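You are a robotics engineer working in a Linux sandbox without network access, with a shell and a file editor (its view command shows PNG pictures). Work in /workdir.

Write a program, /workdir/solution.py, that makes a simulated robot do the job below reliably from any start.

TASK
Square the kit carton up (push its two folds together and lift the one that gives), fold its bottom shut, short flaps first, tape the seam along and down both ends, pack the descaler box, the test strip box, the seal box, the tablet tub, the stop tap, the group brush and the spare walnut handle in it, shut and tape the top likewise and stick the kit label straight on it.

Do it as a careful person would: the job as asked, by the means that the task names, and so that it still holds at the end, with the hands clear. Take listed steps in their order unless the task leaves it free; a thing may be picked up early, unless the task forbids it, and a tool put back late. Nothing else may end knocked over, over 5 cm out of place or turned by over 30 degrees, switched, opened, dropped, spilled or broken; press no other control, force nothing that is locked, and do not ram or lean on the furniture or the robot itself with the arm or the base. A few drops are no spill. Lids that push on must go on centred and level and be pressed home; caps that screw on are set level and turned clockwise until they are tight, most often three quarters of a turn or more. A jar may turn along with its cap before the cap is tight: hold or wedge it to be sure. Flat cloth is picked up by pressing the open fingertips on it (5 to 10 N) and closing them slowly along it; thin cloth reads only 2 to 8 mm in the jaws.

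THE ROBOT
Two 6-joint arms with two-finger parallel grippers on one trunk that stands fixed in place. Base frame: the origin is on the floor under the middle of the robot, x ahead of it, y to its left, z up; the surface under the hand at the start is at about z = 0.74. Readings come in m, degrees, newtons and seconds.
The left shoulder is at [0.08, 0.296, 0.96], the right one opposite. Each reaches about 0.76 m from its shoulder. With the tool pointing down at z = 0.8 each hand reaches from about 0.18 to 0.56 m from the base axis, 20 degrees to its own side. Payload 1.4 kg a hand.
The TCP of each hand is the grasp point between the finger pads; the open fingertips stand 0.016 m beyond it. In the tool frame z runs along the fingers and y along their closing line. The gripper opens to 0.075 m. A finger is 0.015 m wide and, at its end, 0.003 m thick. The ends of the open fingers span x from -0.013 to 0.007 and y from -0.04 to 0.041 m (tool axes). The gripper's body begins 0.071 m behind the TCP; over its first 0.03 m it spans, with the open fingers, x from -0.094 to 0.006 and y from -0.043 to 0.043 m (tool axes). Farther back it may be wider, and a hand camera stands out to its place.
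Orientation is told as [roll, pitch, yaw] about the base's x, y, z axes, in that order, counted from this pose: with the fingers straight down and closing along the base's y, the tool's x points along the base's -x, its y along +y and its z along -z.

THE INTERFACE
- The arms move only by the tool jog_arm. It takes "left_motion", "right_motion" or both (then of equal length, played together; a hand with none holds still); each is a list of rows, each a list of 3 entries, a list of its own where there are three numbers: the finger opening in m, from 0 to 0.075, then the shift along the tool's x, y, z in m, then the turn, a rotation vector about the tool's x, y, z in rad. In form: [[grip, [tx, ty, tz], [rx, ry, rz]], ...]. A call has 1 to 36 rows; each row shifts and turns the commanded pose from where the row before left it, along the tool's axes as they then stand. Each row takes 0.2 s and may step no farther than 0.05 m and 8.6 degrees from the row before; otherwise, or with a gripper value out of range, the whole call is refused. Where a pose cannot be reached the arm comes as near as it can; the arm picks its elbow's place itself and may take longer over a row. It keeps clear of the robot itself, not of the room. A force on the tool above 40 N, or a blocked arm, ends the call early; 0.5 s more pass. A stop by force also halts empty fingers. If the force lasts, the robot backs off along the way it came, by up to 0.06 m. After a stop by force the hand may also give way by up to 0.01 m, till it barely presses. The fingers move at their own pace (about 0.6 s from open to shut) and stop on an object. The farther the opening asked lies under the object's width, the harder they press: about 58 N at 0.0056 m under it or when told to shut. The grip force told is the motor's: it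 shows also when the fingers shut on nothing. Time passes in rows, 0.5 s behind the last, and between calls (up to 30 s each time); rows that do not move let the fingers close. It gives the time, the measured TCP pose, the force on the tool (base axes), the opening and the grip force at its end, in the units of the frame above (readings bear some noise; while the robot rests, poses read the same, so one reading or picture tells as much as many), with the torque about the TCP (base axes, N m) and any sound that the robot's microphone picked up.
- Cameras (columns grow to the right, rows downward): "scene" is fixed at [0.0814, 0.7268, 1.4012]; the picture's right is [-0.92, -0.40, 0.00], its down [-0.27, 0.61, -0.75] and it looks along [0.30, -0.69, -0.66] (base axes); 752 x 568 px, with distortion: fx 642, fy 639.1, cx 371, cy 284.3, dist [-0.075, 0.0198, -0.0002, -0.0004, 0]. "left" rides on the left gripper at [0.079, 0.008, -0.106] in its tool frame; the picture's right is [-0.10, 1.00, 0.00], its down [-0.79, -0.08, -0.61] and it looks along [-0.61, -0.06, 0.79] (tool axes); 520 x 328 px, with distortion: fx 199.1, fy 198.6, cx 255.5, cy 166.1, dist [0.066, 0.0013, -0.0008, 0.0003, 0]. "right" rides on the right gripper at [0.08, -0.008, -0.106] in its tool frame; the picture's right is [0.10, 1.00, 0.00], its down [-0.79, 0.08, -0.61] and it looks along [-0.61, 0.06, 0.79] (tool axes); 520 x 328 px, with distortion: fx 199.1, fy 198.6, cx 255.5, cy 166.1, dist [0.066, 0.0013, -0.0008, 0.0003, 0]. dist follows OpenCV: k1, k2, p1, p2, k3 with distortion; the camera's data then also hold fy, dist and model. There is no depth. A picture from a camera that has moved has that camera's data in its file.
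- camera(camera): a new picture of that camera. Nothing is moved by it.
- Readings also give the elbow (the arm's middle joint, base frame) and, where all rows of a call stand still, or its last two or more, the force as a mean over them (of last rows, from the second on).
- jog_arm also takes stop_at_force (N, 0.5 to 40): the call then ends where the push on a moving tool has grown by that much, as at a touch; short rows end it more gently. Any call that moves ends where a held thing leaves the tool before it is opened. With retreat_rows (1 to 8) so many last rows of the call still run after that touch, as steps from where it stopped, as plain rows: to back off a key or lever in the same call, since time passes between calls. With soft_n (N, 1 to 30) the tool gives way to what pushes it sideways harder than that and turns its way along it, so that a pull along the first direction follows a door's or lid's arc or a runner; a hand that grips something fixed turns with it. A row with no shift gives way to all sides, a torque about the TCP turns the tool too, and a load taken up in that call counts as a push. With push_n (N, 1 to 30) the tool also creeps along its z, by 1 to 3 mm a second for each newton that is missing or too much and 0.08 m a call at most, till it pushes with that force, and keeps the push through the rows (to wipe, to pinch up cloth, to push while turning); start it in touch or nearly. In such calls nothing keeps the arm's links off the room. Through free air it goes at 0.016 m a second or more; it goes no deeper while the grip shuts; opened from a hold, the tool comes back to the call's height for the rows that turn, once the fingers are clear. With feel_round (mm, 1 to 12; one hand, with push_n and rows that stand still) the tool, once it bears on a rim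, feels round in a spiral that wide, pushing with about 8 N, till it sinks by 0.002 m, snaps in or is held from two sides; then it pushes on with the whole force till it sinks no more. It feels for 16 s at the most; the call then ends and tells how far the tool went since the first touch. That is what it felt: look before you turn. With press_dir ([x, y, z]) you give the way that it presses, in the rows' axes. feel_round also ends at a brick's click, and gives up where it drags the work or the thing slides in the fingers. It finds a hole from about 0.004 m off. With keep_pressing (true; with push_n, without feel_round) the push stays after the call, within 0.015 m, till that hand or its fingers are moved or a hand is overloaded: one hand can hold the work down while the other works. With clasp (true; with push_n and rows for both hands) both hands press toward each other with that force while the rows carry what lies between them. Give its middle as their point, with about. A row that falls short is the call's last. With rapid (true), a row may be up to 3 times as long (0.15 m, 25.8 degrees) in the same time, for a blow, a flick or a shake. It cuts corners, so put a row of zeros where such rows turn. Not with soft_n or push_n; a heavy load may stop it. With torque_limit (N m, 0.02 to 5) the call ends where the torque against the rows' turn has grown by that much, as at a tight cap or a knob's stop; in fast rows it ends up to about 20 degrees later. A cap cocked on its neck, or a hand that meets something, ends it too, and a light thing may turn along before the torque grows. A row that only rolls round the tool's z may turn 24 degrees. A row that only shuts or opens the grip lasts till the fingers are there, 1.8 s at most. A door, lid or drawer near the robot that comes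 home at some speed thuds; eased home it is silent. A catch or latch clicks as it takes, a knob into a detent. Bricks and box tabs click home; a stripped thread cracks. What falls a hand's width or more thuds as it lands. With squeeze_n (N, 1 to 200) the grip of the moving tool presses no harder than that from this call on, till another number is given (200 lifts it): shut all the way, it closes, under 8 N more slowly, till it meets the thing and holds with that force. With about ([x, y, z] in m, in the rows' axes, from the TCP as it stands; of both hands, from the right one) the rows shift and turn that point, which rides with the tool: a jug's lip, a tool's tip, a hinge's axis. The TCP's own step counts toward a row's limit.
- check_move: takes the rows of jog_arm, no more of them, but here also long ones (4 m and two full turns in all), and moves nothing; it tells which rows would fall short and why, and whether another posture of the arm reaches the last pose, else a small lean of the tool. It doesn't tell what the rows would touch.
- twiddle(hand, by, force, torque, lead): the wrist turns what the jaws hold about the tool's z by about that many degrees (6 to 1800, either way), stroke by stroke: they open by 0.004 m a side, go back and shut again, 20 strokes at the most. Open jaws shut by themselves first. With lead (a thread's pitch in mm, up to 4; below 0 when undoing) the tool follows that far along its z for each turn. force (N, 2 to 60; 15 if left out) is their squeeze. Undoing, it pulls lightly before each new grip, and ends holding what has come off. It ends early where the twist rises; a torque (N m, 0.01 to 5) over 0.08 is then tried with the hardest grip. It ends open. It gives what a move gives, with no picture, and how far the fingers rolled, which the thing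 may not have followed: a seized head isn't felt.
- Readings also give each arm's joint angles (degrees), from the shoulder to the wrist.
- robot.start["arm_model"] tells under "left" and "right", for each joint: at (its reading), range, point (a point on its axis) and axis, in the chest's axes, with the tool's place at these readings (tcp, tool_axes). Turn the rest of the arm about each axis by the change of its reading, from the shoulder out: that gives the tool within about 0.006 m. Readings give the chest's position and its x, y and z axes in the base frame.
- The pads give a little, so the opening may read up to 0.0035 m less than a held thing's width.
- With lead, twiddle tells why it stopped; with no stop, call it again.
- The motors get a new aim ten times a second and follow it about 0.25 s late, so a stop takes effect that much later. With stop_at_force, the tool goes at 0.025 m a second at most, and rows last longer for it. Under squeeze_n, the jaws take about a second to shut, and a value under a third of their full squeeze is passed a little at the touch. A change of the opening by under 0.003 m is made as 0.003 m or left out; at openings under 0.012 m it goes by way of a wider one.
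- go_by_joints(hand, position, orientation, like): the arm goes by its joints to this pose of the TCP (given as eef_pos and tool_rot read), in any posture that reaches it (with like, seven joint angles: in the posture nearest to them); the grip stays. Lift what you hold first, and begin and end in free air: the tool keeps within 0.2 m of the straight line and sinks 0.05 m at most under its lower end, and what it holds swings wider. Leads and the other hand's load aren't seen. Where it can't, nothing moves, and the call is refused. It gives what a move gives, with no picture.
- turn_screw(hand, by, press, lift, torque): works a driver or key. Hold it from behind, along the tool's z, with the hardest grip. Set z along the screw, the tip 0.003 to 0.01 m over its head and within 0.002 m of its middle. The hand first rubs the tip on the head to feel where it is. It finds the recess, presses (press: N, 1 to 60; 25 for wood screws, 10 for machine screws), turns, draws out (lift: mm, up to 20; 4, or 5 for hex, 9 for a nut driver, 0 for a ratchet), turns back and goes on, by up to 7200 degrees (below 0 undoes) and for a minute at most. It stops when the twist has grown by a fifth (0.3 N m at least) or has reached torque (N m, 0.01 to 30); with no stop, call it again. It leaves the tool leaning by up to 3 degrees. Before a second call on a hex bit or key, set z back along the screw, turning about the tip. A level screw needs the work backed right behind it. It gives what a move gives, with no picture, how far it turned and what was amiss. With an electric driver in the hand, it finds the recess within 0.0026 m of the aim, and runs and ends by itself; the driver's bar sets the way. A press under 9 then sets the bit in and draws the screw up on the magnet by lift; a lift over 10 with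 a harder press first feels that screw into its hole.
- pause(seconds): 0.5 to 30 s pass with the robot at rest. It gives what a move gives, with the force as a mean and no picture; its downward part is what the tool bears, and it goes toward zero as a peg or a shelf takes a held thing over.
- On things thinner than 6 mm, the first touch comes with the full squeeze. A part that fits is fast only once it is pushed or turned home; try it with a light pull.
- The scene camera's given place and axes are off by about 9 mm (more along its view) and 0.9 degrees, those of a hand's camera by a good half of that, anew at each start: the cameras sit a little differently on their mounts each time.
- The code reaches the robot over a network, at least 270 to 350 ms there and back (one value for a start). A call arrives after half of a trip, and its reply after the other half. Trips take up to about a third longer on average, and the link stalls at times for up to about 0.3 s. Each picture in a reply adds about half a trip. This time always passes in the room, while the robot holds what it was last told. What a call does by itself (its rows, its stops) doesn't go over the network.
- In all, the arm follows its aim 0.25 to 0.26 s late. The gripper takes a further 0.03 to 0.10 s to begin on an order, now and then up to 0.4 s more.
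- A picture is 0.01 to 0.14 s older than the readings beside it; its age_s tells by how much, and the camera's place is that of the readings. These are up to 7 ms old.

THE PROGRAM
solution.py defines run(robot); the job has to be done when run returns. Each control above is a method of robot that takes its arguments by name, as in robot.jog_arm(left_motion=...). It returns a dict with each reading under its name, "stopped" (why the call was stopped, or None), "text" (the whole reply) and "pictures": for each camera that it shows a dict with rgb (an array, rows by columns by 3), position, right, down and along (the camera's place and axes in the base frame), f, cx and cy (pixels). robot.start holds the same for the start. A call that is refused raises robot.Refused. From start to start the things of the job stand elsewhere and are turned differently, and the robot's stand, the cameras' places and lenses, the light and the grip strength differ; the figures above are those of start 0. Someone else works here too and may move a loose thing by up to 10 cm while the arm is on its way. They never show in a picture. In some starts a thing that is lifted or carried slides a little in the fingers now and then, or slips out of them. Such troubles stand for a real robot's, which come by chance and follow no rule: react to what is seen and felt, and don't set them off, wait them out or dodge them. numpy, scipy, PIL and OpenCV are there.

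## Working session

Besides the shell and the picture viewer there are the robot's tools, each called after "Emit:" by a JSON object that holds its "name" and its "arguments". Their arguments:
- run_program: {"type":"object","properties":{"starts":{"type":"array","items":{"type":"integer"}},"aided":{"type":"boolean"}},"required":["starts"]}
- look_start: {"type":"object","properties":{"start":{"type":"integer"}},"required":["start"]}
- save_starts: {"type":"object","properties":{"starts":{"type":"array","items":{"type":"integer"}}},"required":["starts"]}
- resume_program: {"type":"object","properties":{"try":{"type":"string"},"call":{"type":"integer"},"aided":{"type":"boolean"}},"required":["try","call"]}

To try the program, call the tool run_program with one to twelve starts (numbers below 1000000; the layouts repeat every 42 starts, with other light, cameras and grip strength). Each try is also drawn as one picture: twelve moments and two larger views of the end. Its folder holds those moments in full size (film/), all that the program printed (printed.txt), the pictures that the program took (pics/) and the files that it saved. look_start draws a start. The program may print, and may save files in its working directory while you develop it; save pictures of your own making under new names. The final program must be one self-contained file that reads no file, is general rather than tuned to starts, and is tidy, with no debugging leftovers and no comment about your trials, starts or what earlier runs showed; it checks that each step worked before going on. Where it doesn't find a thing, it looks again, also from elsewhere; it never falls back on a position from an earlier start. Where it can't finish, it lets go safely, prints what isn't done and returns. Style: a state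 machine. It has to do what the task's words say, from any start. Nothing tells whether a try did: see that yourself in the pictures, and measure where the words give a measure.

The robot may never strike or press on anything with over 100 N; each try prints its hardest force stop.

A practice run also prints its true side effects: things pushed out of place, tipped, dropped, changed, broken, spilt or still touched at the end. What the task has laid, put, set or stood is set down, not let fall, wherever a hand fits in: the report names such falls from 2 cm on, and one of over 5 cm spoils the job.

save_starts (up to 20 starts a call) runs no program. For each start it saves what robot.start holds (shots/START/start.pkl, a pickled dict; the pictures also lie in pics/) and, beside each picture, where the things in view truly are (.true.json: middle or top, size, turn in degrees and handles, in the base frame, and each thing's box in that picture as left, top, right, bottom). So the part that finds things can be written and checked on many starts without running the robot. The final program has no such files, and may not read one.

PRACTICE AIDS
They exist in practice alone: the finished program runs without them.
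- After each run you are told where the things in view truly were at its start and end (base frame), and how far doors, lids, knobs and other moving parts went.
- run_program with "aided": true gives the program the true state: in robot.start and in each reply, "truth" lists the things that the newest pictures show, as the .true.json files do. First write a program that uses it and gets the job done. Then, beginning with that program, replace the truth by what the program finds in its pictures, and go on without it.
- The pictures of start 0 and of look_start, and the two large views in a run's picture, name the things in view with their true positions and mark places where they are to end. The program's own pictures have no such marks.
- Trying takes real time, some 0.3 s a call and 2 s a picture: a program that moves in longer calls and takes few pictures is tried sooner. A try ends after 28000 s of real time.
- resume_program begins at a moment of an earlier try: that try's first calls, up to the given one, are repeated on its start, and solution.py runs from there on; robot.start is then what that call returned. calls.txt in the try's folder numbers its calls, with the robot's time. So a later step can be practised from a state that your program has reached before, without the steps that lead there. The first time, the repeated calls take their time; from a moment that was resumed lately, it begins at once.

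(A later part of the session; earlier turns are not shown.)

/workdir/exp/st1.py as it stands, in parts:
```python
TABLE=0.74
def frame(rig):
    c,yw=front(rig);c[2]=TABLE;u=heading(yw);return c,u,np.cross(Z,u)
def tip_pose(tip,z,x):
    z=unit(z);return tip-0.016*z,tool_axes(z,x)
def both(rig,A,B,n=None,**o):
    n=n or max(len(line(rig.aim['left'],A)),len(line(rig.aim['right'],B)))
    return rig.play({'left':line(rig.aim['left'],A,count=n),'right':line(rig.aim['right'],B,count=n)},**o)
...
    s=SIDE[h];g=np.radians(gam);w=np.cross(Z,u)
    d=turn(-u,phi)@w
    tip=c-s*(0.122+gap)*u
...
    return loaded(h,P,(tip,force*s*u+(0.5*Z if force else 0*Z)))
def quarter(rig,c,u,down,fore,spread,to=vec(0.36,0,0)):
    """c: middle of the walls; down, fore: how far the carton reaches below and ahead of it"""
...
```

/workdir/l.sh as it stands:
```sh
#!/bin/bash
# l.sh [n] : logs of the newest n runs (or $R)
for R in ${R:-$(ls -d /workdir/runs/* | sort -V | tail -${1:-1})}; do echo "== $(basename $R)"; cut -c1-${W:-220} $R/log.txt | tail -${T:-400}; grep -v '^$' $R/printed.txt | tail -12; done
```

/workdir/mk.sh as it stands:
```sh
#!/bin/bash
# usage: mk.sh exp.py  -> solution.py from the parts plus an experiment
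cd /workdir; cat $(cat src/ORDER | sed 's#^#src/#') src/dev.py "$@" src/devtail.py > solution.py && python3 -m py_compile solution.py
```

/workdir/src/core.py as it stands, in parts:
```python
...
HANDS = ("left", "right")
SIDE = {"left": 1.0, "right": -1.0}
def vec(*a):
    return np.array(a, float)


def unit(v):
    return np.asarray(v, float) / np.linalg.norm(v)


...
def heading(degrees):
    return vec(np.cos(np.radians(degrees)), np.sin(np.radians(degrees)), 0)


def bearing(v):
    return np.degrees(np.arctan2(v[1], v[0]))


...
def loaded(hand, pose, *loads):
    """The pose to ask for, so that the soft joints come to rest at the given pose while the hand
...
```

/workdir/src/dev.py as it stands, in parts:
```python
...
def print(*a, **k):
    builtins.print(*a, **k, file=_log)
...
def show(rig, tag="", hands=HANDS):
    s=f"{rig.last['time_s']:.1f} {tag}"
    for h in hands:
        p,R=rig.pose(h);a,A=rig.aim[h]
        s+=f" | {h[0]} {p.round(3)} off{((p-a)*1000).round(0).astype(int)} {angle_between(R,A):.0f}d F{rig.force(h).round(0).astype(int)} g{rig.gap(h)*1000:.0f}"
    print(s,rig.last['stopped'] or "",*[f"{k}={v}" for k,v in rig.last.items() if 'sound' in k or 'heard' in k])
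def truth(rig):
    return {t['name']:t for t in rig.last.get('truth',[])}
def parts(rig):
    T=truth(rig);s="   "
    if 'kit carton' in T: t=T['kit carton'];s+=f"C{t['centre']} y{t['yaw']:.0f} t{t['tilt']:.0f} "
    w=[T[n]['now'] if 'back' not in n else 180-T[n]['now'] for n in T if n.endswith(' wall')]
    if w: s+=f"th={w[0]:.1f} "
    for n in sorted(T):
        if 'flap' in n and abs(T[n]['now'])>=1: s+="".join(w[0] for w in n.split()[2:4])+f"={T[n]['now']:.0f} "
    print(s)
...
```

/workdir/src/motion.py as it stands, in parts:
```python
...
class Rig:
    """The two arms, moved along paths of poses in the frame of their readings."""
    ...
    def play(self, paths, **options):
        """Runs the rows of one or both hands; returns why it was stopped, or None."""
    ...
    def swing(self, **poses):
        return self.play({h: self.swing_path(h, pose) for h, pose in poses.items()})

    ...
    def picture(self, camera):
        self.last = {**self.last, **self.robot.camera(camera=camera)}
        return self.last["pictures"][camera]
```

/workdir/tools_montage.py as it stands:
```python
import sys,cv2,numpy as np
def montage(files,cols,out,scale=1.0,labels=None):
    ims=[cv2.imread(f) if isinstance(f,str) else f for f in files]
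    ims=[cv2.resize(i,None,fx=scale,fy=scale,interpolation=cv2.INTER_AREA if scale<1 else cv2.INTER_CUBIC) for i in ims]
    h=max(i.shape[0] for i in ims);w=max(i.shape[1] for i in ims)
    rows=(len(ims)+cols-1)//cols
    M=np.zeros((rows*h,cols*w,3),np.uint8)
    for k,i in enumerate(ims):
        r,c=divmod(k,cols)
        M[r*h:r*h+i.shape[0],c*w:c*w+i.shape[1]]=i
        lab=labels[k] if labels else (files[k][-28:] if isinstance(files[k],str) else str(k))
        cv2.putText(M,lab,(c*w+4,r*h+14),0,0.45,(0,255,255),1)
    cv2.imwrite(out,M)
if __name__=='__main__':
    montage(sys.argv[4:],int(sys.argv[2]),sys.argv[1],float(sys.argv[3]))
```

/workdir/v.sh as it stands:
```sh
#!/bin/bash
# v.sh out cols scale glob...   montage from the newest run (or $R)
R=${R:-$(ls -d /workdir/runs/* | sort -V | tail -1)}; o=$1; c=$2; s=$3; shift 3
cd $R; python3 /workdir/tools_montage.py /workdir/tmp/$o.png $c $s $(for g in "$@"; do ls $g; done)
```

```bash
cd /workdir && cat src/core.py src/motion.py src/dev.py src/devtail.py exp/st1.py exp/e15.py exp/e16.py
```

```text
import numpy as np
import cv2
from scipy.optimize import least_squares
from scipy.spatial.transform import Rotation as Rot

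# ---------------------------------------------------------------- geometry

X, Y, Z = np.eye(3)
DOWN = np.diag([-1.0, 1.0, -1.0])
HANDS = ("left", "right")
SIDE = {"left": 1.0, "right": -1.0}


def vec(*a):
    return np.array(a, float)


def unit(v):
    return np.asarray(v, float) / np.linalg.norm(v)


def turn(axis, degrees):
    return Rot.from_rotvec(unit(axis) * np.radians(degrees)).as_matrix()


def rpy(roll, pitch, yaw):
    return Rot.from_euler("xyz", [roll, pitch, yaw], degrees=True).as_matrix() @ DOWN


def rotvec(R):
    return Rot.from_matrix(R).as_rotvec()


def angle_between(Ra, Rb):
    return np.degrees(np.linalg.norm(rotvec(Ra.T @ Rb)))


def wrap(degrees, period=360.0):
    return (degrees + period / 2) % period - period / 2


def heading(degrees):
    return vec(np.cos(np.radians(degrees)), np.sin(np.radians(degrees)), 0)


def bearing(v):
    return np.degrees(np.arctan2(v[1], v[0]))


def tool_axes(z, x):
    """Tool frame with the fingers along z and its x as near to the given x as can be."""
    z = unit(z)
    x = unit(x - np.dot(x, z) * z)
    return np.column_stack([x, np.cross(z, x), z])


# ---------------------------------------------------------------- arm kinematics

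UPPER, FORE, FORE_BEND, LINK = 0.264, np.hypot(0.245, 0.06), np.arctan2(0.06, 0.245), 0.0743
WRIST_TO_TCP = vec(0.044, 0, 0.166)
LIMITS = np.array([[-148, 173], [-88, 118], [2, 175], [-88, 88], [2, 178], [-118, 118]], float)


def arm_base(hand):
    return vec(0.06, 0.3 * SIDE[hand], 0.96)


def forward(hand, q, chain=False):
    """TCP place and axes from the six joint angles; with chain, also shoulder, elbow and wrist."""
    s = SIDE[hand]
    a = np.radians(q)
    out = heading(-s * q[0])
    normal = np.cross(Z, out)
    way = lambda t: np.sin(t) * out + np.cos(t) * Z
    shoulder = arm_base(hand) + 0.02 * out
    elbow = shoulder + UPPER * way(a[1])
    knuckle = elbow + FORE * way(a[1] + a[2] - FORE_BEND)
    pitch = a[1] + a[2] + a[3]
    link, x0 = way(pitch), way(pitch + np.pi / 2)
    wrist = knuckle + LINK * link
    swing = s * (a[4] - np.pi / 2)
    z = np.cos(swing) * link + np.sin(swing) * normal
    y0 = np.cross(z, x0)
    x = np.cos(a[5]) * x0 - s * np.sin(a[5]) * y0
    R = np.column_stack([x, np.cross(z, x), z])
    p = wrist + R @ WRIST_TO_TCP
    return (p, R, [shoulder, elbow, knuckle, wrist]) if chain else (p, R)


def inverse(hand, p, R):
    """Joint angles for a TCP pose, limits not heeded; None beyond the arm's length."""
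    s = SIDE[hand]
    w = p - R @ WRIST_TO_TCP - arm_base(hand)
    out = heading(bearing(w))
    normal = vec(-out[1], out[0], 0)
    z = R[:, 2]
    swing = np.arcsin(np.clip(z @ normal, -1, 1))
    pitch = np.arctan2(z @ out, z[2]) % (2 * np.pi)
    r = w @ out - 0.02 - LINK * np.sin(pitch)
    h = w[2] - LINK * np.cos(pitch)
    c = (r * r + h * h - UPPER ** 2 - FORE ** 2) / (2 * UPPER * FORE)
    if abs(c) > 1:
        return None
    bend = np.arccos(c)
    lift = np.arctan2(r, h) - np.arctan2(FORE * np.sin(bend), UPPER + FORE * np.cos(bend))
    elbow = bend + FORE_BEND
    x0 = np.cos(pitch) * out - np.sin(pitch) * Z
    roll = np.arctan2(-s * (R[:, 0] @ np.cross(z, x0)), R[:, 0] @ x0)
    return vec(-s * bearing(w), np.degrees(lift), np.degrees(elbow), wrap(np.degrees(pitch - lift - elbow)),
               90 + s * np.degrees(swing), np.degrees(roll))


def slack(hand, p, R):
    """Degrees left to the nearest joint limit or to the stretched arm; below 0 when out of reach."""
    q = inverse(hand, p, R)
    if q is None:
        return -50.0
    return min((q - LIMITS[:, 0]).min(), (LIMITS[:, 1] - q).min(), q[2] - 24)


def jacobian(hand, q, point=None):
    """Motion of a point that rides with the tool (the TCP by default), and turn, per radian of each joint."""
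    p, R = forward(hand, q)
    point = p if point is None else point
    local = R.T @ (point - p)
    columns = []
    for step in np.eye(6) * 0.05:
        p1, R1 = forward(hand, q + step)
        columns.append(np.r_[p1 + R1 @ local - point, rotvec(R1 @ R.T)] / np.radians(0.05))
    return np.array(columns).T


STIFFNESS = vec(80, 80, 80, 10, 10, 10)


def loaded(hand, pose, *loads):
    """The pose to ask for, so that the soft joints come to rest at the given pose while the hand
    exerts these (point, force) loads."""
    q = inverse(hand, *pose)
    if q is None:
        return pose
    torque = sum(jacobian(hand, q, point)[:3].T @ force for point, force in loads)
    return forward(hand, q + np.degrees(torque / STIFFNESS))


# ---------------------------------------------------------------- moving the arms

class Trouble(Exception):
    """A step did not work."""


def line(start, end, step=0.03, turn_step=7.0, count=None):
    """Poses from start (left out) to end on a straight line."""
    (pa, Ra), (pb, Rb) = start, end
    rv = rotvec(Ra.T @ Rb)
    n = count or int(np.ceil(max(np.linalg.norm(pb - pa) / step, np.degrees(np.linalg.norm(rv)) / turn_step, 1)))
    return [(pa + (pb - pa) * k / n, Ra @ Rot.from_rotvec(rv * k / n).as_matrix()) for k in range(1, n + 1)]


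def resample(start, poses, step, turn_step):
    out = []
    for pose in poses:
        out += line(out[-1] if out else start, pose, step, turn_step)
    return out


class Rig:
    """The two arms, moved along paths of poses in the frame of their readings."""

    def __init__(self, robot):
        self.robot = robot
        self.last = robot.start
        self.aim = {h: self.pose(h) for h in HANDS}
        self.grip = {h: min(0.075, float(self.last[h + "_finger_gap"])) for h in HANDS}

    def pose(self, hand):
        return vec(*self.last[hand + "_eef_pos"]), rpy(*self.last[hand + "_tool_rot"])

    def joints(self, hand):
        return np.delete(vec(*self.last[hand + "_joint angles"]), 2)

    def force(self, hand):
        return vec(*self.last.get(hand + "_mean force", self.last[hand + "_contact_force"]))

    def gap(self, hand):
        return self.last[hand + "_finger_gap"]

    def rows(self, hand, poses):
        p, R = self.aim[hand]
        rows = []
        for pose in poses:
            if len(pose) > 2:
                self.grip[hand] = pose[2]
            rows.append([float(self.grip[hand]), (R.T @ (pose[0] - p)).tolist(), rotvec(R.T @ pose[1]).tolist()])
            p, R = pose[:2]
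        self.aim[hand] = (p, R)
        return rows

    def play(self, paths, **options):
        """Runs the rows of one or both hands; returns why it was stopped, or None."""
        n = max(len(path) for path in paths.values())
        paths = {h: list(path) + [path[-1][:2]] * (n - len(path)) for h, path in paths.items()}
        for k in range(0, n, 36):
            motion = {h + "_motion": self.rows(h, path[k:k + 36]) for h, path in paths.items()}
            self.last = self.robot.jog_arm(**motion, **options)
            if self.last["stopped"]:
                for h in paths:
                    self.aim[h] = self.pose(h)
                return self.last["stopped"]
        return None

    def move(self, hand, *poses, step=0.03, turn_step=7.0, **options):
        return self.play({hand: resample(self.aim[hand], poses, step, turn_step)}, **options)

    def swing_path(self, hand, pose):
        """Poses on the way to a pose with all joints turning evenly."""
        qa, qb = inverse(hand, *self.aim[hand]), inverse(hand, *pose)
        for n in range(1, 200):
            path = [forward(hand, qa + (qb - qa) * k / n) for k in range(n + 1)]
            if all(np.linalg.norm(a[0] - b[0]) < 0.045 and angle_between(a[1], b[1]) < 8.3
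                   for a, b in zip(path, path[1:])):
                return path[1:]

    def swing(self, **poses):
        return self.play({h: self.swing_path(h, pose) for h, pose in poses.items()})

    def set_grip(self, hand, gap, **options):
        return self.play({hand: [self.aim[hand] + (gap,)]}, **options)

    def picture(self, camera):
        self.last = {**self.last, **self.robot.camera(camera=camera)}
        return self.last["pictures"][camera]


import builtins, sys, pickle
_log = open("log.txt", "w", buffering=1)
def print(*a, **k):
    builtins.print(*a, **k, file=_log)
def euler(R):
    return Rot.from_matrix(R @ DOWN).as_euler("xyz", degrees=True)
def show(rig, tag="", hands=HANDS):
    s=f"{rig.last['time_s']:.1f} {tag}"
    for h in hands:
        p,R=rig.pose(h);a,A=rig.aim[h]
        s+=f" | {h[0]} {p.round(3)} off{((p-a)*1000).round(0).astype(int)} {angle_between(R,A):.0f}d F{rig.force(h).round(0).astype(int)} g{rig.gap(h)*1000:.0f}"
    print(s,rig.last['stopped'] or "",*[f"{k}={v}" for k,v in rig.last.items() if 'sound' in k or 'heard' in k])
def truth(rig):
    return {t['name']:t for t in rig.last.get('truth',[])}
def parts(rig):
    T=truth(rig);s="   "
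    if 'kit carton' in T: t=T['kit carton'];s+=f"C{t['centre']} y{t['yaw']:.0f} t{t['tilt']:.0f} "
    w=[T[n]['now'] if 'back' not in n else 180-T[n]['now'] for n in T if n.endswith(' wall')]
    if w: s+=f"th={w[0]:.1f} "
    for n in sorted(T):
        if 'flap' in n and abs(T[n]['now'])>=1: s+="".join(w[0] for w in n.split()[2:4])+f"={T[n]['now']:.0f} "
    print(s)
np.set_printoptions(suppress=True,linewidth=200,precision=4)
def lookat(hand,target,dist,az,el,roll=0):
    """tool pose whose camera looks at target (upper part of picture), from azimuth az (direction of view) and elevation el"""
    v=np.cos(np.radians(el))*heading(az)-np.sin(np.radians(el))*Z
    R=turn(v,roll)@tool_axes(v,-Z if el<80 else -heading(az))@turn(Y,12)
    cam=target-dist*v
    return cam-R@vec(0.08,0,-0.106),R
_play=Rig.play
_rec=open("rec.pkl","wb")
def _rplay(self,paths,**o):
    for h,P in paths.items():
        k=[slack(h,*p[:2]) for p in P];i=int(np.argmin(k))
        if k[i]<0.5: print('!! reach',h,i,len(P),round(k[i],1),P[i][0].round(3),inverse(h,*P[i][:2]))
    r=_play(self,paths,**o)
    pickle.dump(dict(aim=dict(self.aim),opt=o,**{k:v for k,v in self.last.items() if k not in('pictures','text')}),_rec);_rec.flush()
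    return r
Rig.play=_rplay
import os
def start_no():
    return int(os.path.basename(os.getcwd()).split('start')[-1])
def theta(rig):
    T=truth(rig);w=[T[n]['now'] if 'back' not in n else 180-T[n]['now'] for n in T if n.endswith(' wall')]
    return w[0] if w else None
def front(rig):
    T=truth(rig)
    if 'kit carton' in T: t=T['kit carton'];return vec(*t['centre']),t['yaw']
    t=T['kit carton inside'];return vec(*t['top'])+0.045*heading(t['yaw']+90)-0.086*Z,t['yaw']

_run=run
def run(robot):
    import traceback
    try: _run(robot)
    except Exception: print(traceback.format_exc()[-900:])
TABLE=0.74
def frame(rig):
    c,yw=front(rig);c[2]=TABLE;u=heading(yw);return c,u,np.cross(Z,u)
def tip_pose(tip,z,x):
    z=unit(z);return tip-0.016*z,tool_axes(z,x)
def both(rig,A,B,n=None,**o):
    n=n or max(len(line(rig.aim['left'],A)),len(line(rig.aim['right'],B)))
    return rig.play({'left':line(rig.aim['left'],A,count=n),'right':line(rig.aim['right'],B,count=n)},**o)
def square(rig,side=-1):
    c,u,w=frame(rig)
    o=side*w
    if side<0: pin=lambda tip:tip_pose(tip,-Z-np.tan(np.radians(25))*o+np.tan(np.radians(15))*u,-u)
    else: pin=lambda tip:tip_pose(tip,-Z-np.tan(np.radians(6))*o+np.tan(np.radians(30))*u,-w)
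    G=0.075
    def fork(tip,p):
        a=np.radians(p);z=-np.cos(a)*u-np.sin(a)*Z;up=-np.sin(a)*u+np.cos(a)*Z
        return tip_pose(tip+G/2*up,z,-w)
    rig.grip={'left':0.0,'right':G}
    E=c-0.03*u+0.137*o;R0=c+0.305*u+0.04*o;P0=E+0.012*o
    rig.swing(left=pin(P0+0.05*Z),right=fork(R0+0.06*Z,68))
    both(rig,loaded('left',pin(P0),(P0,-2*Z)),fork(R0-0.002*Z,68),8);show(rig,'table');z0=rig.pose('left')[0][2]
    rig.move('left',pin(P0+0.025*Z))
    dz=z0-pin(P0)[0][2];cmd=P0+(dz+0.006)*Z
    for k in range(4):
        rig.move('left',pin(cmd-k*0.007*o),step=0.004);h=rig.pose('left')[0][2]-z0;show(rig,f'h {h:.4f}',['left'])
        cmd[2]+=0.7*(0.007-h)
    P1=cmd-0.021*o;P1[2]=0.744+dz
    rig.move('left',loaded('left',pin(P1),(P1,-7*Z)),step=0.004);show(rig,f"pinned {rig.pose('left')[0][2]-z0:.4f}",['left'])
    rig.picture('scene');parts(rig)
    c,u,w=frame(rig);o=side*w
    e=lambda th:np.cos(np.radians(th))*u+np.sin(np.radians(th))*Z
    p=68
    def B(th,H,V,Wc=0,d=None,at=0.04):
        if d is None: d=np.interp(th,[10,60],[0.007,0.018])
        tip=c+0.12*u+0.004*Z+at*o+0.17*e(th)+0.004*e(th-90)-d*e(max(th,p))
        return loaded('right',fork(tip,p),(tip,-H*u+V*Z+Wc*H*o))
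    B1=lambda th,k=1:B(th,k*np.interp(th,[2,25,60],[3.5,4,3.8]),k*np.interp(th,[2,25,60],[1,0.6,-0.3]),0.45)
    rig.move('right',B1(2),step=0.008);show(rig,'touch',['right'])
    t=2
    for top in (30,62):
        rig.move('right',*[B1(th) for th in np.linspace(t,top,11)[1:]]);show(rig,f'top {top}');parts(rig);t=top
    rig.robot.pause(seconds=10)
    rig.move('right',*[B1(th,np.interp(th,[15,60],[0.1,0.8])) for th in np.arange(60,5,-5)]);parts(rig)
    q,R=rig.aim['right'];rig.move('right',(q+0.03*u,R));parts(rig)
    stop=lambda tip:tip_pose(tip,-np.cos(np.radians(33))*Z+np.sin(np.radians(33))*u,-w)
    q,R=rig.pose('left')
    rig.move('left',(q+0.003*Z,R),(q+0.04*Z+0.005*o,R),step=0.015);parts(rig)
    rig.picture('scene');c,u,w=frame(rig);S=c-0.12*u+0.001*Z;t=theta(rig)
    rig.move('left',(q+0.04*Z+0.005*o-0.14*u,R),stop(S-0.025*u+0.05*Z),stop(S-0.025*u));show(rig,'by fold');parts(rig)
    A=lambda H:loaded('left',stop(S),(S,-2*Z+H*u))
    dd=lambda th:np.interp(th,[10,60,90,135],[0.016,0.022,0.024,0.034])
    q,R=B(t,0,0,0,dd(t),0);rig.move('right',(q+0.025*u,R))
    both(rig,A(2),B(t,2,0,0,dd(t),0),6);show(rig,'stop');parts(rig)
    Hs=lambda th:np.interp(th,[15,45,60,90,110,135],[8,6.5,5.5,3.5,2,1])
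    Vs=lambda th:np.interp(th,[15,45,60,90,100,120,135],[0,-1.5,-2,-4,-6,-5,-4])
    both(rig,A(8),B(t,8,0,0,dd(t),0),6);show(rig,'H8');parts(rig)
    for top in (25,40,60,80,100):
        T=np.linspace(t,top,8)[1:]
        rig.play({'left':[A(Hs(th)) for th in T],'right':[B(th,Hs(th),Vs(th),0,dd(th),0) for th in T]});show(rig,f'top {top}');parts(rig);t=top
    rig.picture('scene')
    rig.move('left',stop(S-0.04*u+0.04*Z),stop(S-0.14*u+0.14*Z));parts(rig)
    for top in (118,136):
        rig.move('right',*[B(th,Hs(th),Vs(th),0,dd(th),0) for th in np.arange(t,top+.1,3.)]);show(rig,f'top {top}');parts(rig);t=top
    rig.picture('scene')
    rig.robot.pause(seconds=10)
    rig.move('right',*[B(th,0,np.interp(th,[95,130],[3,-2]),0,dd(th),0) for th in np.arange(135,84,-5)]);parts(rig)
    q,R=rig.aim['right'];rig.move('right',(q+0.05*u+0.05*Z,R));parts(rig)
    rig.picture('scene')
def clasp_pose(h,c,u,phi,gap,force=0,gam=58,cam=1):
    s=SIDE[h];g=np.radians(gam);w=np.cross(Z,u)
    d=turn(-u,phi)@w
    tip=c-s*(0.122+gap)*u
    P=tip_pose(tip,np.cos(g)*d+s*np.sin(g)*u,cam*s*u)
    return loaded(h,P,(tip,force*s*u+(0.5*Z if force else 0*Z)))
def quarter(rig,c,u,down,fore,spread,to=vec(0.36,0,0)):
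    """c: middle of the walls; down, fore: how far the carton reaches below and ahead of it"""
    rig.grip={h:spread for h in HANDS}
    p0=37
    rig.swing(**{h:(clasp_pose(h,c+0.08*Z,u,p0+15,0.06)) for h in HANDS})
    both(rig,*[clasp_pose(h,c,u,p0,0.03) for h in HANDS])
    both(rig,*[clasp_pose(h,c,u,p0,0,4) for h in HANDS],n=8);show(rig,'clasp');parts(rig);rig.picture('scene')
    path={h:[] for h in HANDS};y0=bearing(u)
    steps=[(0,0.01),(0,0.025)]+[(a,0.03) for a in np.arange(5,90.1,5)]+[(90,0.02),(90,0.01),(90,0.003),(90,-0.003)]
    for a,lift in steps:
        k=a/90;m=c+k*(to-c);m[2]=TABLE+down*np.cos(np.radians(a))+fore*np.sin(np.radians(a))+lift
        uu=heading(y0+k*(-90-y0))
        for h in HANDS: path[h].append(clasp_pose(h,m,uu,p0+a,0,4))
    rig.play({h:path[h][:11] for h in HANDS});show(rig,'half');parts(rig);rig.picture('scene')
    rig.play({h:path[h][11:] for h in HANDS});show(rig,'down');parts(rig)
    m[2]+=0.003
    both(rig,*[clasp_pose(h,m,uu,p0+90,0.04) for h in HANDS],n=6);parts(rig);rig.picture('scene')
    both(rig,*[clasp_pose(h,m+0.1*Z,uu,p0+45,0.06) for h in HANDS])
def wallz(rig):
    T=truth(rig);return [T[n]['centre'][2] for n in('kit carton left wall','kit carton right wall') if n in T]
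def run(robot):
    rig=Rig(robot)
    square(rig)
    if theta(rig)<60: return
    c,u,w=frame(rig)
    quarter(rig,c+0.087*Z,u,0.087,0.137,0.075)
    rig.picture('scene')
    for t in truth(rig).values():
        if 'carton' in t['name']: print({k:v for k,v in t.items() if k not in('box','shut_open','moves','handles')})
def run(robot):
    rig=Rig(robot);rig.picture('scene')
    c,u,w=frame(rig);c=c+0.115*Z;p0=50
    rig.grip={h:0.06 for h in HANDS}
    for gam,cam in ((74,1),(68,1),(62,1),(50,1),(40,1),(75,-1),(65,-1),(55,-1)):
        cp=lambda h,*a:clasp_pose(h,*a,gam=gam,cam=cam)
        if gam==75:
            rig.swing(**{h:(vec(0.4,0.3*SIDE[h],1.0),DOWN) for h in HANDS})
        rig.swing(**{h:(cp(h,c+0.04*Z,u,p0,0.04)) for h in HANDS})
        both(rig,*[cp(h,c,u,p0,0.015) for h in HANDS])
        F=6
        both(rig,*[cp(h,c,u,p0,0,F) for h in HANDS],n=6);show(rig,f'== {gam} {cam}')
        for z,n in ((0.025,3),(0.0,4)):
            both(rig,*[cp(h,c+z*Z,u,p0,0,F) for h in HANDS],n=n)
            if z: print('    z',wallz(rig),theta(rig))
        both(rig,*[cp(h,c,u,p0,0.02) for h in HANDS])
```

```bash
cd /workdir
sed -i 's/force=0,gam=58,cam=1/force=0,gam=73,cam=1/' exp/st1.py
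cat > exp/e17.py <<'E'
def run(robot):
    rig=Rig(robot);rig.picture('scene')
    c,u,w=frame(rig)
    quarter(rig,c+0.087*Z,u,0.087,0.137,0.06)
    rig.picture('scene')
    for t in truth(rig).values():
        if 'carton' in t['name']: print({k:v for k,v in t.items() if k not in('box','shut_open','moves','handles')})
E
./mk.sh exp/st1.py exp/e17.py
```

```text
(no output)
```

Emit:
{"name": "resume_program", "arguments": {"try": "runs/028_start14", "call": 34, "aided": true}}

```text
start 14: the program ran to its end; ended at 110 s after 12 calls; force stops 0; side effects: none; picture: runs/032_start14/film.png
truly, at the start (base frame, m): kit carton middle [0.415, -0.025, 0.742], turned -90.0 degrees; descaler box middle [0.626, 0.173, 0.757], turned 66.0 degrees; kit carton inside top [0.37, -0.025, 0.828], turned -90.0 degrees; test strip box middle [0.344, 0.323, 0.751], turned -66.0 degrees; seal box middle [0.538, 0.19, 0.753], turned -97.0 degrees; tablet tub middle [0.43, 0.33, 0.759], turned 130.0 degrees; stop tap middle [0.59, 0.268, 0.758], turned 49.0 degrees; group brush middle [0.644, 0.07, 0.755], turned -170.0 degrees; spare walnut handle middle [0.637, -0.099, 0.754], turned 162.0 degrees; kit label middle [0.645, -0.25, 0.815], turned -90.0 degrees; kit carton back bottom flap middle [0.321, -0.195, 0.752], turned to 0.0 degrees (shut 90.0, open 0.0); kit carton front bottom flap middle [0.321, -0.025, 0.742], turned to 0.0 degrees (shut 90.0, open 0.0); kit carton left bottom flap middle [0.325, 0.01, 0.749], turned to 0.0 degrees (shut 90.0, open 0.0); kit carton right bottom flap middle [0.325, -0.23, 0.745], turned to -0.0 degrees (shut 90.0, open 0.0); kit carton back wall middle [0.415, -0.195, 0.752], turned to 178.0 degrees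 (shut 90.0, open 0.0); kit carton left wall middle [0.415, 0.01, 0.749], turned to 2.0 degrees (shut 90.0, open 0.0)
truly, at the end (base frame, m): kit carton middle [0.381, 0.008, 0.915], turned -86.0 degrees; descaler box middle [0.626, 0.173, 0.757], turned 66.0 degrees; test strip box middle [0.344, 0.323, 0.751], turned -66.0 degrees; seal box middle [0.54, 0.21, 0.753], turned -94.0 degrees; tablet tub middle [0.43, 0.33, 0.759], turned 130.0 degrees; stop tap middle [0.59, 0.268, 0.758], turned 49.0 degrees; group brush middle [0.644, 0.07, 0.755], turned -170.0 degrees; spare walnut handle middle [0.637, -0.099, 0.754], turned 162.0 degrees; kit label middle [0.645, -0.25, 0.815], turned -90.0 degrees; kit carton left wall middle [0.372, 0.125, 0.828], turned to 86.9 degrees (shut 90.0, open 0.0); kit carton right wall middle [0.391, -0.118, 0.828], turned to 86.9 degrees (shut 90.0, open 0.0); kit carton right top flap middle [0.301, -0.125, 0.829], turned to -0.1 degrees (shut 90.0, open 0.0); kit carton left bottom flap middle [0.462, 0.132, 0.828], turned to -0.1 degrees (shut 90.0, open 0.0); kit carton left top flap middle [0.283, 0.117, 0.828], turned to 0.9 degrees (shut 90.0, open 0.0); kit carton right bottom flap middle [0.481, -0.111, 0.829], turned to -0.1 degrees (shut 90.0, open 0.0); kit carton front bottom flap middle [0.475, 0.015, 0.915], turned to 0.8 degrees (shut 90.0, open 0.0)
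truly, parts that move: kit carton back bottom flap turns from 90 (shut) to 0 (open) degrees: 0 at the start, 0 to 0.4 on the way, 0.4 at the end; kit carton front bottom flap turns from 90 (shut) to 0 (open) degrees: 0 at the start, 0 to 0.8 on the way, 0.8 at the end; kit carton left bottom flap turns from 90 (shut) to 0 (open) degrees: 0 at the start, -0.1 to 0 on the way, -0.1 at the end; kit carton right bottom flap turns from 90 (shut) to 0 (open) degrees: -0 at the start, -0.1 to -0 on the way, -0.1 at the end; kit carton back wall turns from 90 (shut) to 0 (open) degrees: 178 at the start, 86.6 to 178 on the way, 88.7 at the end; kit carton left wall turns from 90 (shut) to 0 (open) degrees: 2 at the start, 2 to 93.4 on the way, 86.9 at the end; kit carton right wall turns from 90 (shut) to 0 (open) degrees: 93.4 at the start, 86.9 to 93.4 on the way, 86.9 at the end; kit carton right top flap turns from 90 (shut) to 0 (open) degrees: -0.1 at the start, -0.1 to -0.1 on the way, -0.1 at the end
```

```bash
cd /workdir && W=330 ./l.sh && ./v.sh a 3 0.6 'pics/*scene.png'
```

```text
== 032_start14
96.3 clasp | l [0.43  0.171 0.828] off[ 2  7 -4] 1d F[ 2  5 -2] g60 | r [ 0.417 -0.101  0.839] off[ 2 -4  6] 1d F[-2 -4  2] g60 
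   C[0.431, 0.035, 0.742] y-93 t0 th=91.4 
100.1 half | l [0.397 0.154 0.929] off[ 2  6 -7] 1d F[-2  0  0] g60 | r [ 0.388 -0.119  0.934] off[ 1 -4 -2] 1d F[ 0 -1 -2] g60 
   C[0.317, 0.02, 0.887] y-91 t68 th=89.5 
104.2 down | l [0.361 0.137 0.879] off[ 0  4 -1] 1d F[0 2 0] g60 | r [ 0.363 -0.136  0.884] off[ 1 -3  4] 1d F[-3  1  1] g60 
   C[0.3, 0.002, 0.955] y-86 t155 th=87.8 
   C[0.381, 0.008, 0.915] y-86 t180 th=86.9 
{'name': 'kit carton', 'centre': [0.381, 0.008, 0.915], 'size': [0.24, 0.101, 0.004], 'yaw': -86.0, 'tilt': 180, 'foot_top_z': [0.913, 0.917]}
{'name': 'kit carton left wall', 'centre': [0.372, 0.125, 0.828], 'axis': [1.0, 0.08, 0.0], 'pivot': [0.373, 0.118, 0.743], 'now': 86.9}
{'name': 'kit carton right wall', 'centre': [0.391, -0.118, 0.828], 'axis': [1.0, 0.08, 0.0], 'pivot': [0.39, -0.112, 0.913], 'now': 86.9}
{'name': 'kit carton right top flap', 'centre': [0.301, -0.125, 0.829], 'axis': [0.0, -0.05, -1.0], 'pivot': [0.344, -0.122, 0.829], 'now': -0.1}
{'name': 'kit carton left bottom flap', 'centre': [0.462, 0.132, 0.828], 'axis': [0.0, -0.05, -1.0], 'pivot': [0.419, 0.128, 0.828], 'now': -0.1}
{'name': 'kit carton left top flap', 'centre': [0.283, 0.117, 0.828], 'axis': [0.0, 0.05, 1.0], 'pivot': [0.326, 0.121, 0.828], 'now': 0.9}
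{'name': 'kit carton right bottom flap', 'centre': [0.481, -0.111, 0.829], 'axis': [0.0, 0.05, 1.0], 'pivot': [0.437, -0.115, 0.829], 'now': -0.1}
{'name': 'kit carton front bottom flap', 'centre': [0.475, 0.015, 0.915], 'axis': [-0.08, 1.0, 0.0], 'pivot': [0.432, 0.011, 0.915], 'now': 0.8}
```

View /workdir/tmp/a.png

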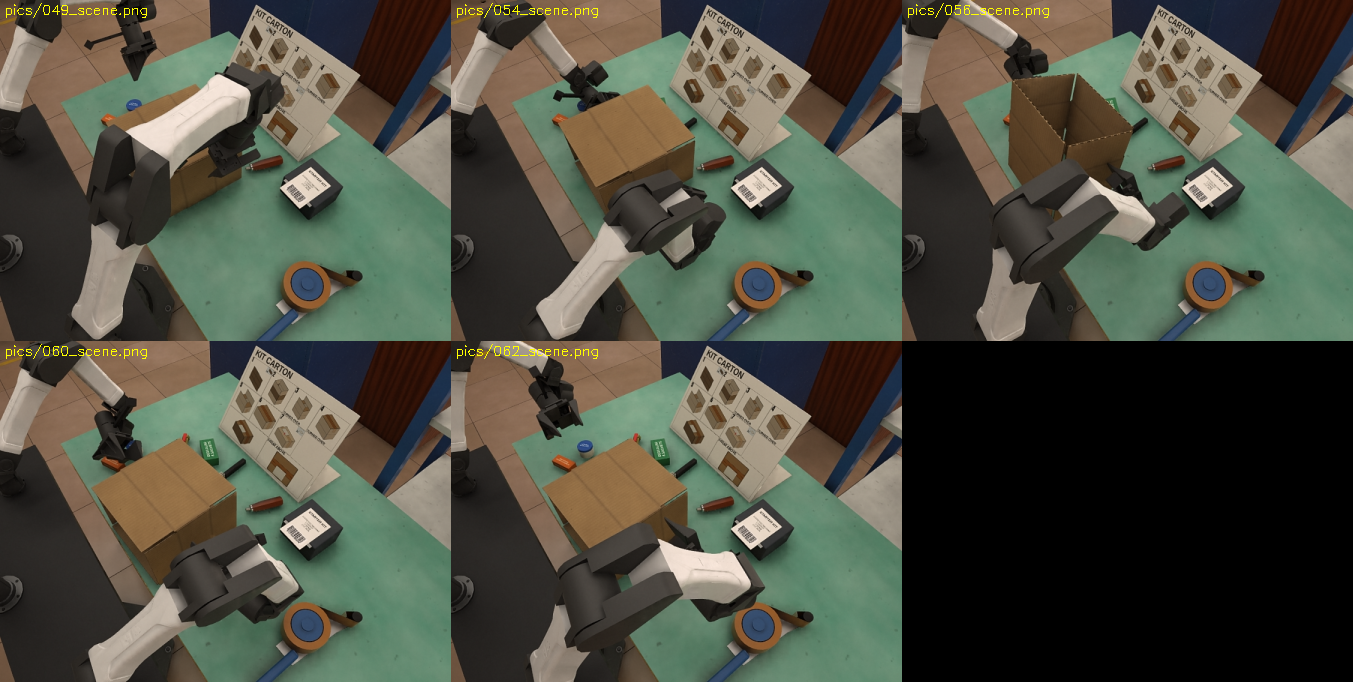

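```bash
cd /workdir && cat > exp/st2.py <<'E'
def tilt(rig):
    T=truth(rig);return T['kit carton']['tilt'] if 'kit carton' in T else None
def quarter(rig,c,u,down,fore,back,up=0.0,to=vec(0.36,0,0),p0=37,dp=90,F=4,gam=74):
    """c: middle of the walls; down, fore: how far the carton reaches below and ahead of it; hold `back` behind it"""
    rig.grip={h:0.0 for h in HANDS};w=np.cross(Z,u)
    cp=lambda h,*a:clasp_pose(h,*a,gam=gam)
    c=c-back*w+up*Z;fore+=back;down+=up
    rig.swing(**{h:(cp(h,c+0.1*Z,u,p0+15,0.05)) for h in HANDS})
    both(rig,*[cp(h,c,u,p0,0.025) for h in HANDS])
    both(rig,*[cp(h,c,u,p0,0,F) for h in HANDS],n=8);show(rig,'clasp');parts(rig);rig.picture('scene')
    y0=bearing(u)
    steps=[(0,0.005)]+[(a,0.012) for a in np.arange(5,90.1,5)]+[(90,0.012),(90,0.006),(90,0.0),(90,-0.005)]
    path={h:[] for h in HANDS}
    for a,lift in steps:
        k=a/90;m=c+k*(to-c);m[2]=TABLE+down*np.cos(np.radians(a))+fore*np.sin(np.radians(a))+lift
        uu=heading(y0+k*(-90-y0))
        for h in HANDS: path[h].append(cp(h,m,uu,p0+k*dp,0,F))
    for i,j in ((0,4),(4,7),(7,10),(10,13),(13,16),(16,19),(19,99)):
        rig.play({h:path[h][i:j] for h in HANDS});show(rig,f'a {steps[:j][-1]}');parts(rig)
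        if j==10: rig.picture('scene')
    m[2]+=0.003
    both(rig,*[cp(h,m,uu,p0+dp,0.04) for h in HANDS],n=6);parts(rig);rig.picture('scene')
    both(rig,*[cp(h,m+0.05*Z,uu,p0+dp/2,0.08) for h in HANDS])
E
cat > exp/e17.py <<'E'
def run(robot):
    rig=Rig(robot);rig.picture('scene')
    c,u,w=frame(rig)
    quarter(rig,c+0.087*Z,u,0.087,0.137,0.035,dp=70)
    rig.picture('scene')
E
./mk.sh exp/st1.py exp/st2.py exp/e17.py
```

```text
(no output)
```

Emit:
{"name": "resume_program", "arguments": {"try": "runs/028_start14", "call": 34, "aided": true}}

```text
start 14: the program ran to its end; ended at 115 s after 17 calls; force stops 0; side effects: none; picture: runs/033_start14/film.png
truly, at the start (base frame, m): kit carton middle [0.415, -0.025, 0.742], turned -90.0 degrees; descaler box middle [0.626, 0.173, 0.757], turned 66.0 degrees; kit carton inside top [0.37, -0.025, 0.828], turned -90.0 degrees; test strip box middle [0.344, 0.323, 0.751], turned -66.0 degrees; seal box middle [0.538, 0.19, 0.753], turned -97.0 degrees; tablet tub middle [0.43, 0.33, 0.759], turned 130.0 degrees; stop tap middle [0.59, 0.268, 0.758], turned 49.0 degrees; group brush middle [0.644, 0.07, 0.755], turned -170.0 degrees; spare walnut handle middle [0.637, -0.099, 0.754], turned 162.0 degrees; kit label middle [0.645, -0.25, 0.815], turned -90.0 degrees; kit carton back bottom flap middle [0.321, -0.195, 0.752], turned to 0.0 degrees (shut 90.0, open 0.0); kit carton front bottom flap middle [0.321, -0.025, 0.742], turned to 0.0 degrees (shut 90.0, open 0.0); kit carton left bottom flap middle [0.325, 0.01, 0.749], turned to 0.0 degrees (shut 90.0, open 0.0); kit carton right bottom flap middle [0.325, -0.23, 0.745], turned to -0.0 degrees (shut 90.0, open 0.0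); kit carton back wall middle [0.415, -0.195, 0.752], turned to 178.0 degrees (shut 90.0, open 0.0); kit carton left wall middle [0.415, 0.01, 0.749], turned to 2.0 degrees (shut 90.0, open 0.0)
truly, at the end (base frame, m): kit carton middle [0.274, 0.014, 0.876], turned -85.0 degrees; descaler box middle [0.626, 0.173, 0.757], turned 66.0 degrees; kit carton inside top [0.361, 0.022, 0.921], turned -85.0 degrees; test strip box middle [0.344, 0.323, 0.751], turned -66.0 degrees; seal box middle [0.54, 0.21, 0.753], turned -94.0 degrees; tablet tub middle [0.442, 0.302, 0.766], turned -177.0 degrees; stop tap middle [0.59, 0.268, 0.758], turned 49.0 degrees; group brush middle [0.644, 0.07, 0.755], turned -170.0 degrees; spare walnut handle middle [0.637, -0.099, 0.754], turned 162.0 degrees; kit label middle [0.645, -0.25, 0.815], turned -90.0 degrees; kit carton left bottom flap middle [0.35, 0.127, 0.966], turned to -0.1 degrees (shut 90.0, open 0.0); kit carton right bottom flap middle [0.371, -0.116, 0.966], turned to -0.1 degrees (shut 90.0, open 0.0); kit carton left wall middle [0.35, 0.127, 0.876], turned to 79.1 degrees (shut 90.0, open 0.0); kit carton right wall middle [0.371, -0.116, 0.876], turned to 79.1 degrees (shut 90.0, open 0.0); kit carton left top flap middle [0.35, 0.126, 0.787], turned to 0.9 degrees (shut 90.0, open 0.0); kit carton right top flap middle [0.371, -0.116, 0.787], turned to -0.0 degrees (shut 90.0, open 0.0)
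truly, parts that move: kit carton back bottom flap turns from 90 (shut) to 0 (open) degrees: 0 at the start, 0 to 0.4 on the way, 0.4 at the end; kit carton front bottom flap turns from 90 (shut) to 0 (open) degrees: 0 at the start, 0 to 0 on the way, 0 at the end; kit carton left bottom flap turns from 90 (shut) to 0 (open) degrees: 0 at the start, -0.1 to 0 on the way, -0.1 at the end; kit carton right bottom flap turns from 90 (shut) to 0 (open) degrees: -0 at the start, -0.1 to -0 on the way, -0.1 at the end; kit carton back wall turns from 90 (shut) to 0 (open) degrees: 178 at the start, 86.6 to 178 on the way, 88.9 at the end; kit carton left wall turns from 90 (shut) to 0 (open) degrees: 2 at the start, 2 to 93.4 on the way, 79.1 at the end; kit carton right wall turns from 90 (shut) to 0 (open) degrees: 93.4 at the start, 79.1 to 93.4 on the way, 79.1 at the end; kit carton right top flap turns from 90 (shut) to 0 (open) degrees: -0.1 at the start, -0.1 to -0 on the way, -0 at the end
```

```bash
cd /workdir && W=330 ./l.sh && ./v.sh a 3 0.5 'pics/*scene.png'
```

```text
== 033_start14
96.6 clasp | l [0.398 0.173 0.837] off[4 6 5] 1d F[0 2 4] g0 | r [ 0.382 -0.099  0.838] off[ 2 -3  6] 1d F[-1 -3  2] g0 
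   C[0.43, 0.036, 0.742] y-93 t0 th=91.1 
99.1 a (np.float64(15.0), 0.012) | l [0.389 0.166 0.881] off[ 1  5 -5] 1d F[ 0  1 -1] g0 | r [ 0.379 -0.104  0.886] off[ 3 -2  0] 1d F[ 1 -1 -3] g0 
   C[0.398, 0.045, 0.783] y-91 t16 th=80.6 
100.6 a (np.float64(30.0), 0.012) | l [0.384 0.16  0.914] off[ 2  5 -5] 0d F[ 2  4 -3] g0 | r [ 0.373 -0.11   0.918] off[ 1 -2 -2] 1d F[ 0 -1 -3] g0 
   C[0.363, 0.04, 0.819] y-90 t33 th=80.1 
102.2 a (np.float64(45.0), 0.012) | l [0.378 0.154 0.936] off[ 2  4 -6] 1d F[ 0  1 -2] g0 | r [ 0.37  -0.117  0.941] off[ 1 -2 -1] 1d F[ 3 -1 -4] g0 
   C[0.319, 0.034, 0.863] y-88 t59 th=79.2 
104.2 a (np.float64(60.0), 0.012) | l [0.374 0.148 0.946] off[ 3  4 -6] 1d F[ 2  3 -2] g0 | r [ 0.366 -0.122  0.952] off[ 0 -2  0] 1d F[-3  0 -1] g0 
   C[0.293, 0.026, 0.9] y-87 t79 th=79.1 
105.7 a (np.float64(75.0), 0.012) | l [0.369 0.143 0.946] off[ 3  4 -2] 1d F[0 1 1] g0 | r [ 0.362 -0.128  0.95 ] off[-1 -1  2] 1d F[-2  0  0] g0 
   C[0.294, 0.019, 0.877] y-86 t74 th=79.7 
107.2 a (np.float64(90.0), 0.012) | l [0.362 0.137 0.928] off[ 2  4 -2] 0d F[-3 -1  1] g0 | r [ 0.359 -0.134  0.935] off[ 0 -1  4] 1d F[-1  0  0] g0 
   C[0.277, 0.013, 0.88] y-85 t86 th=79.4 
109.0 a (90, -0.005) | l [0.362 0.137 0.915] off[3 4 1] 0d F[1 0 2] g0 | r [ 0.36  -0.134  0.919] off[ 1 -1  5] 1d F[ 1 -1  1] g0 
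   C[0.274, 0.014, 0.876] y-85 t90 th=79.2 
   C[0.274, 0.014, 0.876] y-85 t90 th=79.1 
```

View /workdir/tmp/a.png

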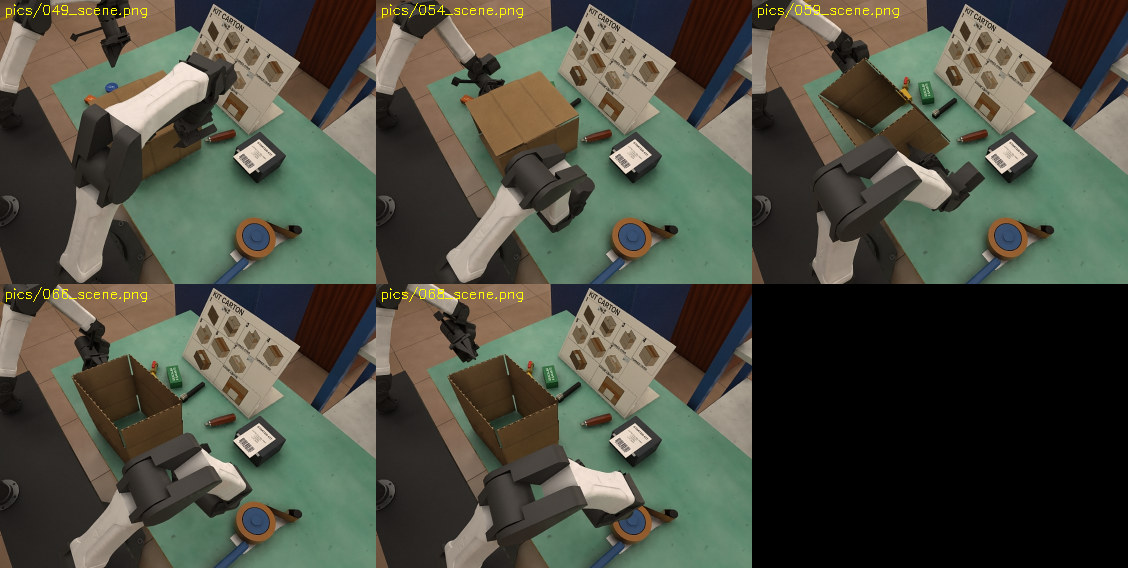

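```bash
cd /workdir && tail -4 runs/033_start14/calls.txt
cat > exp/st3.py <<'E'
def box(rig):
    """middle of the walls, long axis (to the right), from truth"""
    T=truth(rig)
    a,b=T['kit carton left wall']['centre'],T['kit carton right wall']['centre']
    u=unit(vec(*b)-vec(*a));u=u if u[1]<0 else -u
    return (vec(*a)+vec(*b))/2,u,np.cross(Z,u)
def dump(rig):
    for t in truth(rig).values():
        if 'carton' in t['name'] or 'tape' in t['name']: print({k:v for k,v in t.items() if k not in('box','shut_open','moves','handles')})
E
cat > exp/e18.py <<'E'
def run(robot):
    rig=Rig(robot);rig.picture('scene')
    c,u,w=box(rig);top=c+0.0505*Z;dump(rig)
    def P(h,phi,r=0.065,lean=None,F=0):
        s=SIDE[h];i=s*u;a=np.radians(phi)
        tip=top-0.12*i+r*(np.cos(a)*Z+np.sin(a)*i)+0.003*(np.sin(a)*Z-np.cos(a)*i)
        l=np.radians(np.interp(phi,[0,90,130],[50,25,5]))
        return loaded(h,tip_pose(tip,np.sin(l)*i-np.cos(l)*Z,-w),(tip,F*(np.cos(a)*i-np.sin(a)*Z)))
    rig.grip={h:0.0 for h in HANDS}
    rig.swing(**{h:P(h,-35) for h in HANDS});show(rig,'ready');parts(rig)
    t=-35
    for goal,hold in ((0,0),(20,0),(45,0),(70,0),(90,0),(-10,0),(90,0),(110,0),(125,0),(140,0),(60,0),(20,0),(140,10),(60,0),(0,0)):
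        A=np.linspace(t,goal,int(abs(goal-t)/8)+2)[1:];t=goal
        rig.play({h:[P(h,a) for a in A] for h in HANDS});show(rig,f'phi {goal}');parts(rig)
        if hold: rig.picture('scene');robot.pause(seconds=hold)
    rig.picture('scene')
    for k in range(3): rig.last=robot.pause(seconds=10);parts(rig)
E
./mk.sh exp/st1.py exp/st2.py exp/st3.py exp/e18.py
```

```text
48 111.2 s jog_arm
49 111.6 s camera
50 114.1 s jog_arm
51 114.5 s camera
```

Emit:
{"name": "resume_program", "arguments": {"try": "runs/033_start14", "call": 51, "aided": true}}

```text
start 14: the program ran to its end; ended at 198 s after 23 calls; force stops 0; side effects: none; picture: runs/034_start14/film.png
truly, at the start (base frame, m): kit carton middle [0.415, -0.025, 0.742], turned -90.0 degrees; descaler box middle [0.626, 0.173, 0.757], turned 66.0 degrees; kit carton inside top [0.37, -0.025, 0.828], turned -90.0 degrees; test strip box middle [0.344, 0.323, 0.751], turned -66.0 degrees; seal box middle [0.538, 0.19, 0.753], turned -97.0 degrees; tablet tub middle [0.43, 0.33, 0.759], turned 130.0 degrees; stop tap middle [0.59, 0.268, 0.758], turned 49.0 degrees; group brush middle [0.644, 0.07, 0.755], turned -170.0 degrees; spare walnut handle middle [0.637, -0.099, 0.754], turned 162.0 degrees; kit label middle [0.645, -0.25, 0.815], turned -90.0 degrees; kit carton back bottom flap middle [0.321, -0.195, 0.752], turned to 0.0 degrees (shut 90.0, open 0.0); kit carton front bottom flap middle [0.321, -0.025, 0.742], turned to 0.0 degrees (shut 90.0, open 0.0); kit carton left bottom flap middle [0.325, 0.01, 0.749], turned to 0.0 degrees (shut 90.0, open 0.0); kit carton right bottom flap middle [0.325, -0.23, 0.745], turned to -0.0 degrees (shut 90.0, open 0.0); kit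 carton back wall middle [0.415, -0.195, 0.752], turned to 178.0 degrees (shut 90.0, open 0.0); kit carton left wall middle [0.415, 0.01, 0.749], turned to 2.0 degrees (shut 90.0, open 0.0)
truly, at the end (base frame, m): kit carton middle [0.364, -0.068, 0.876], turned 1.0 degrees; descaler box middle [0.626, 0.173, 0.757], turned 66.0 degrees; kit carton inside top [0.362, 0.018, 0.921], turned 1.0 degrees; test strip box middle [0.344, 0.323, 0.751], turned -66.0 degrees; seal box middle [0.54, 0.21, 0.753], turned -94.0 degrees; tablet tub middle [0.442, 0.302, 0.766], turned -177.0 degrees; stop tap middle [0.59, 0.268, 0.758], turned 49.0 degrees; group brush middle [0.646, 0.083, 0.755], turned 175.0 degrees; spare walnut handle middle [0.637, -0.099, 0.754], turned 162.0 degrees; kit label middle [0.645, -0.25, 0.815], turned -90.0 degrees; kit carton front bottom flap middle [0.364, -0.067, 0.97], turned to 1.4 degrees (shut 90.0, open 0.0); kit carton back bottom flap middle [0.449, 0.081, 0.97], turned to 1.5 degrees (shut 90.0, open 0.0); kit carton left bottom flap middle [0.284, 0.006, 0.966], turned to -1.4 degrees (shut 90.0, open 0.0); kit carton back wall middle [0.449, 0.082, 0.876], turned to 121.6 degrees (shut 90.0, open 0.0); kit carton left wall middle [0.285, 0.005, 0.876], turned to 58.4 degrees (shut 90.0, open 0.0); kit carton right bottom flap middle [0.529, 0.008, 0.966], turned to -1.4 degrees (shut 90.0, open 0.0)
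truly, parts that move: kit carton back bottom flap turns from 90 (shut) to 0 (open) degrees: 0 at the start, -1.3 to 10.3 on the way, 1.5 at the end; kit carton front bottom flap turns from 90 (shut) to 0 (open) degrees: 0 at the start, -1.5 to 11.4 on the way, 1.4 at the end; kit carton left bottom flap turns from 90 (shut) to 0 (open) degrees: 0 at the start, -5.7 to 6.5 on the way, -1.4 at the end; kit carton right bottom flap turns from 90 (shut) to 0 (open) degrees: -0 at the start, -1.4 to 6.1 on the way, -1.4 at the end; kit carton back wall turns from 90 (shut) to 0 (open) degrees: 178 at the start, 86.6 to 178 on the way, 121.6 at the end; kit carton left wall turns from 90 (shut) to 0 (open) degrees: 2 at the start, 2 to 93.4 on the way, 58.4 at the end; kit carton right wall turns from 90 (shut) to 0 (open) degrees: 93.4 at the start, 33.1 to 93.4 on the way, 59.8 at the end; kit carton right top flap turns from 90 (shut) to 0 (open) degrees: -0.1 at the start, -0.1 to -0 on the way, -0 at the end
```

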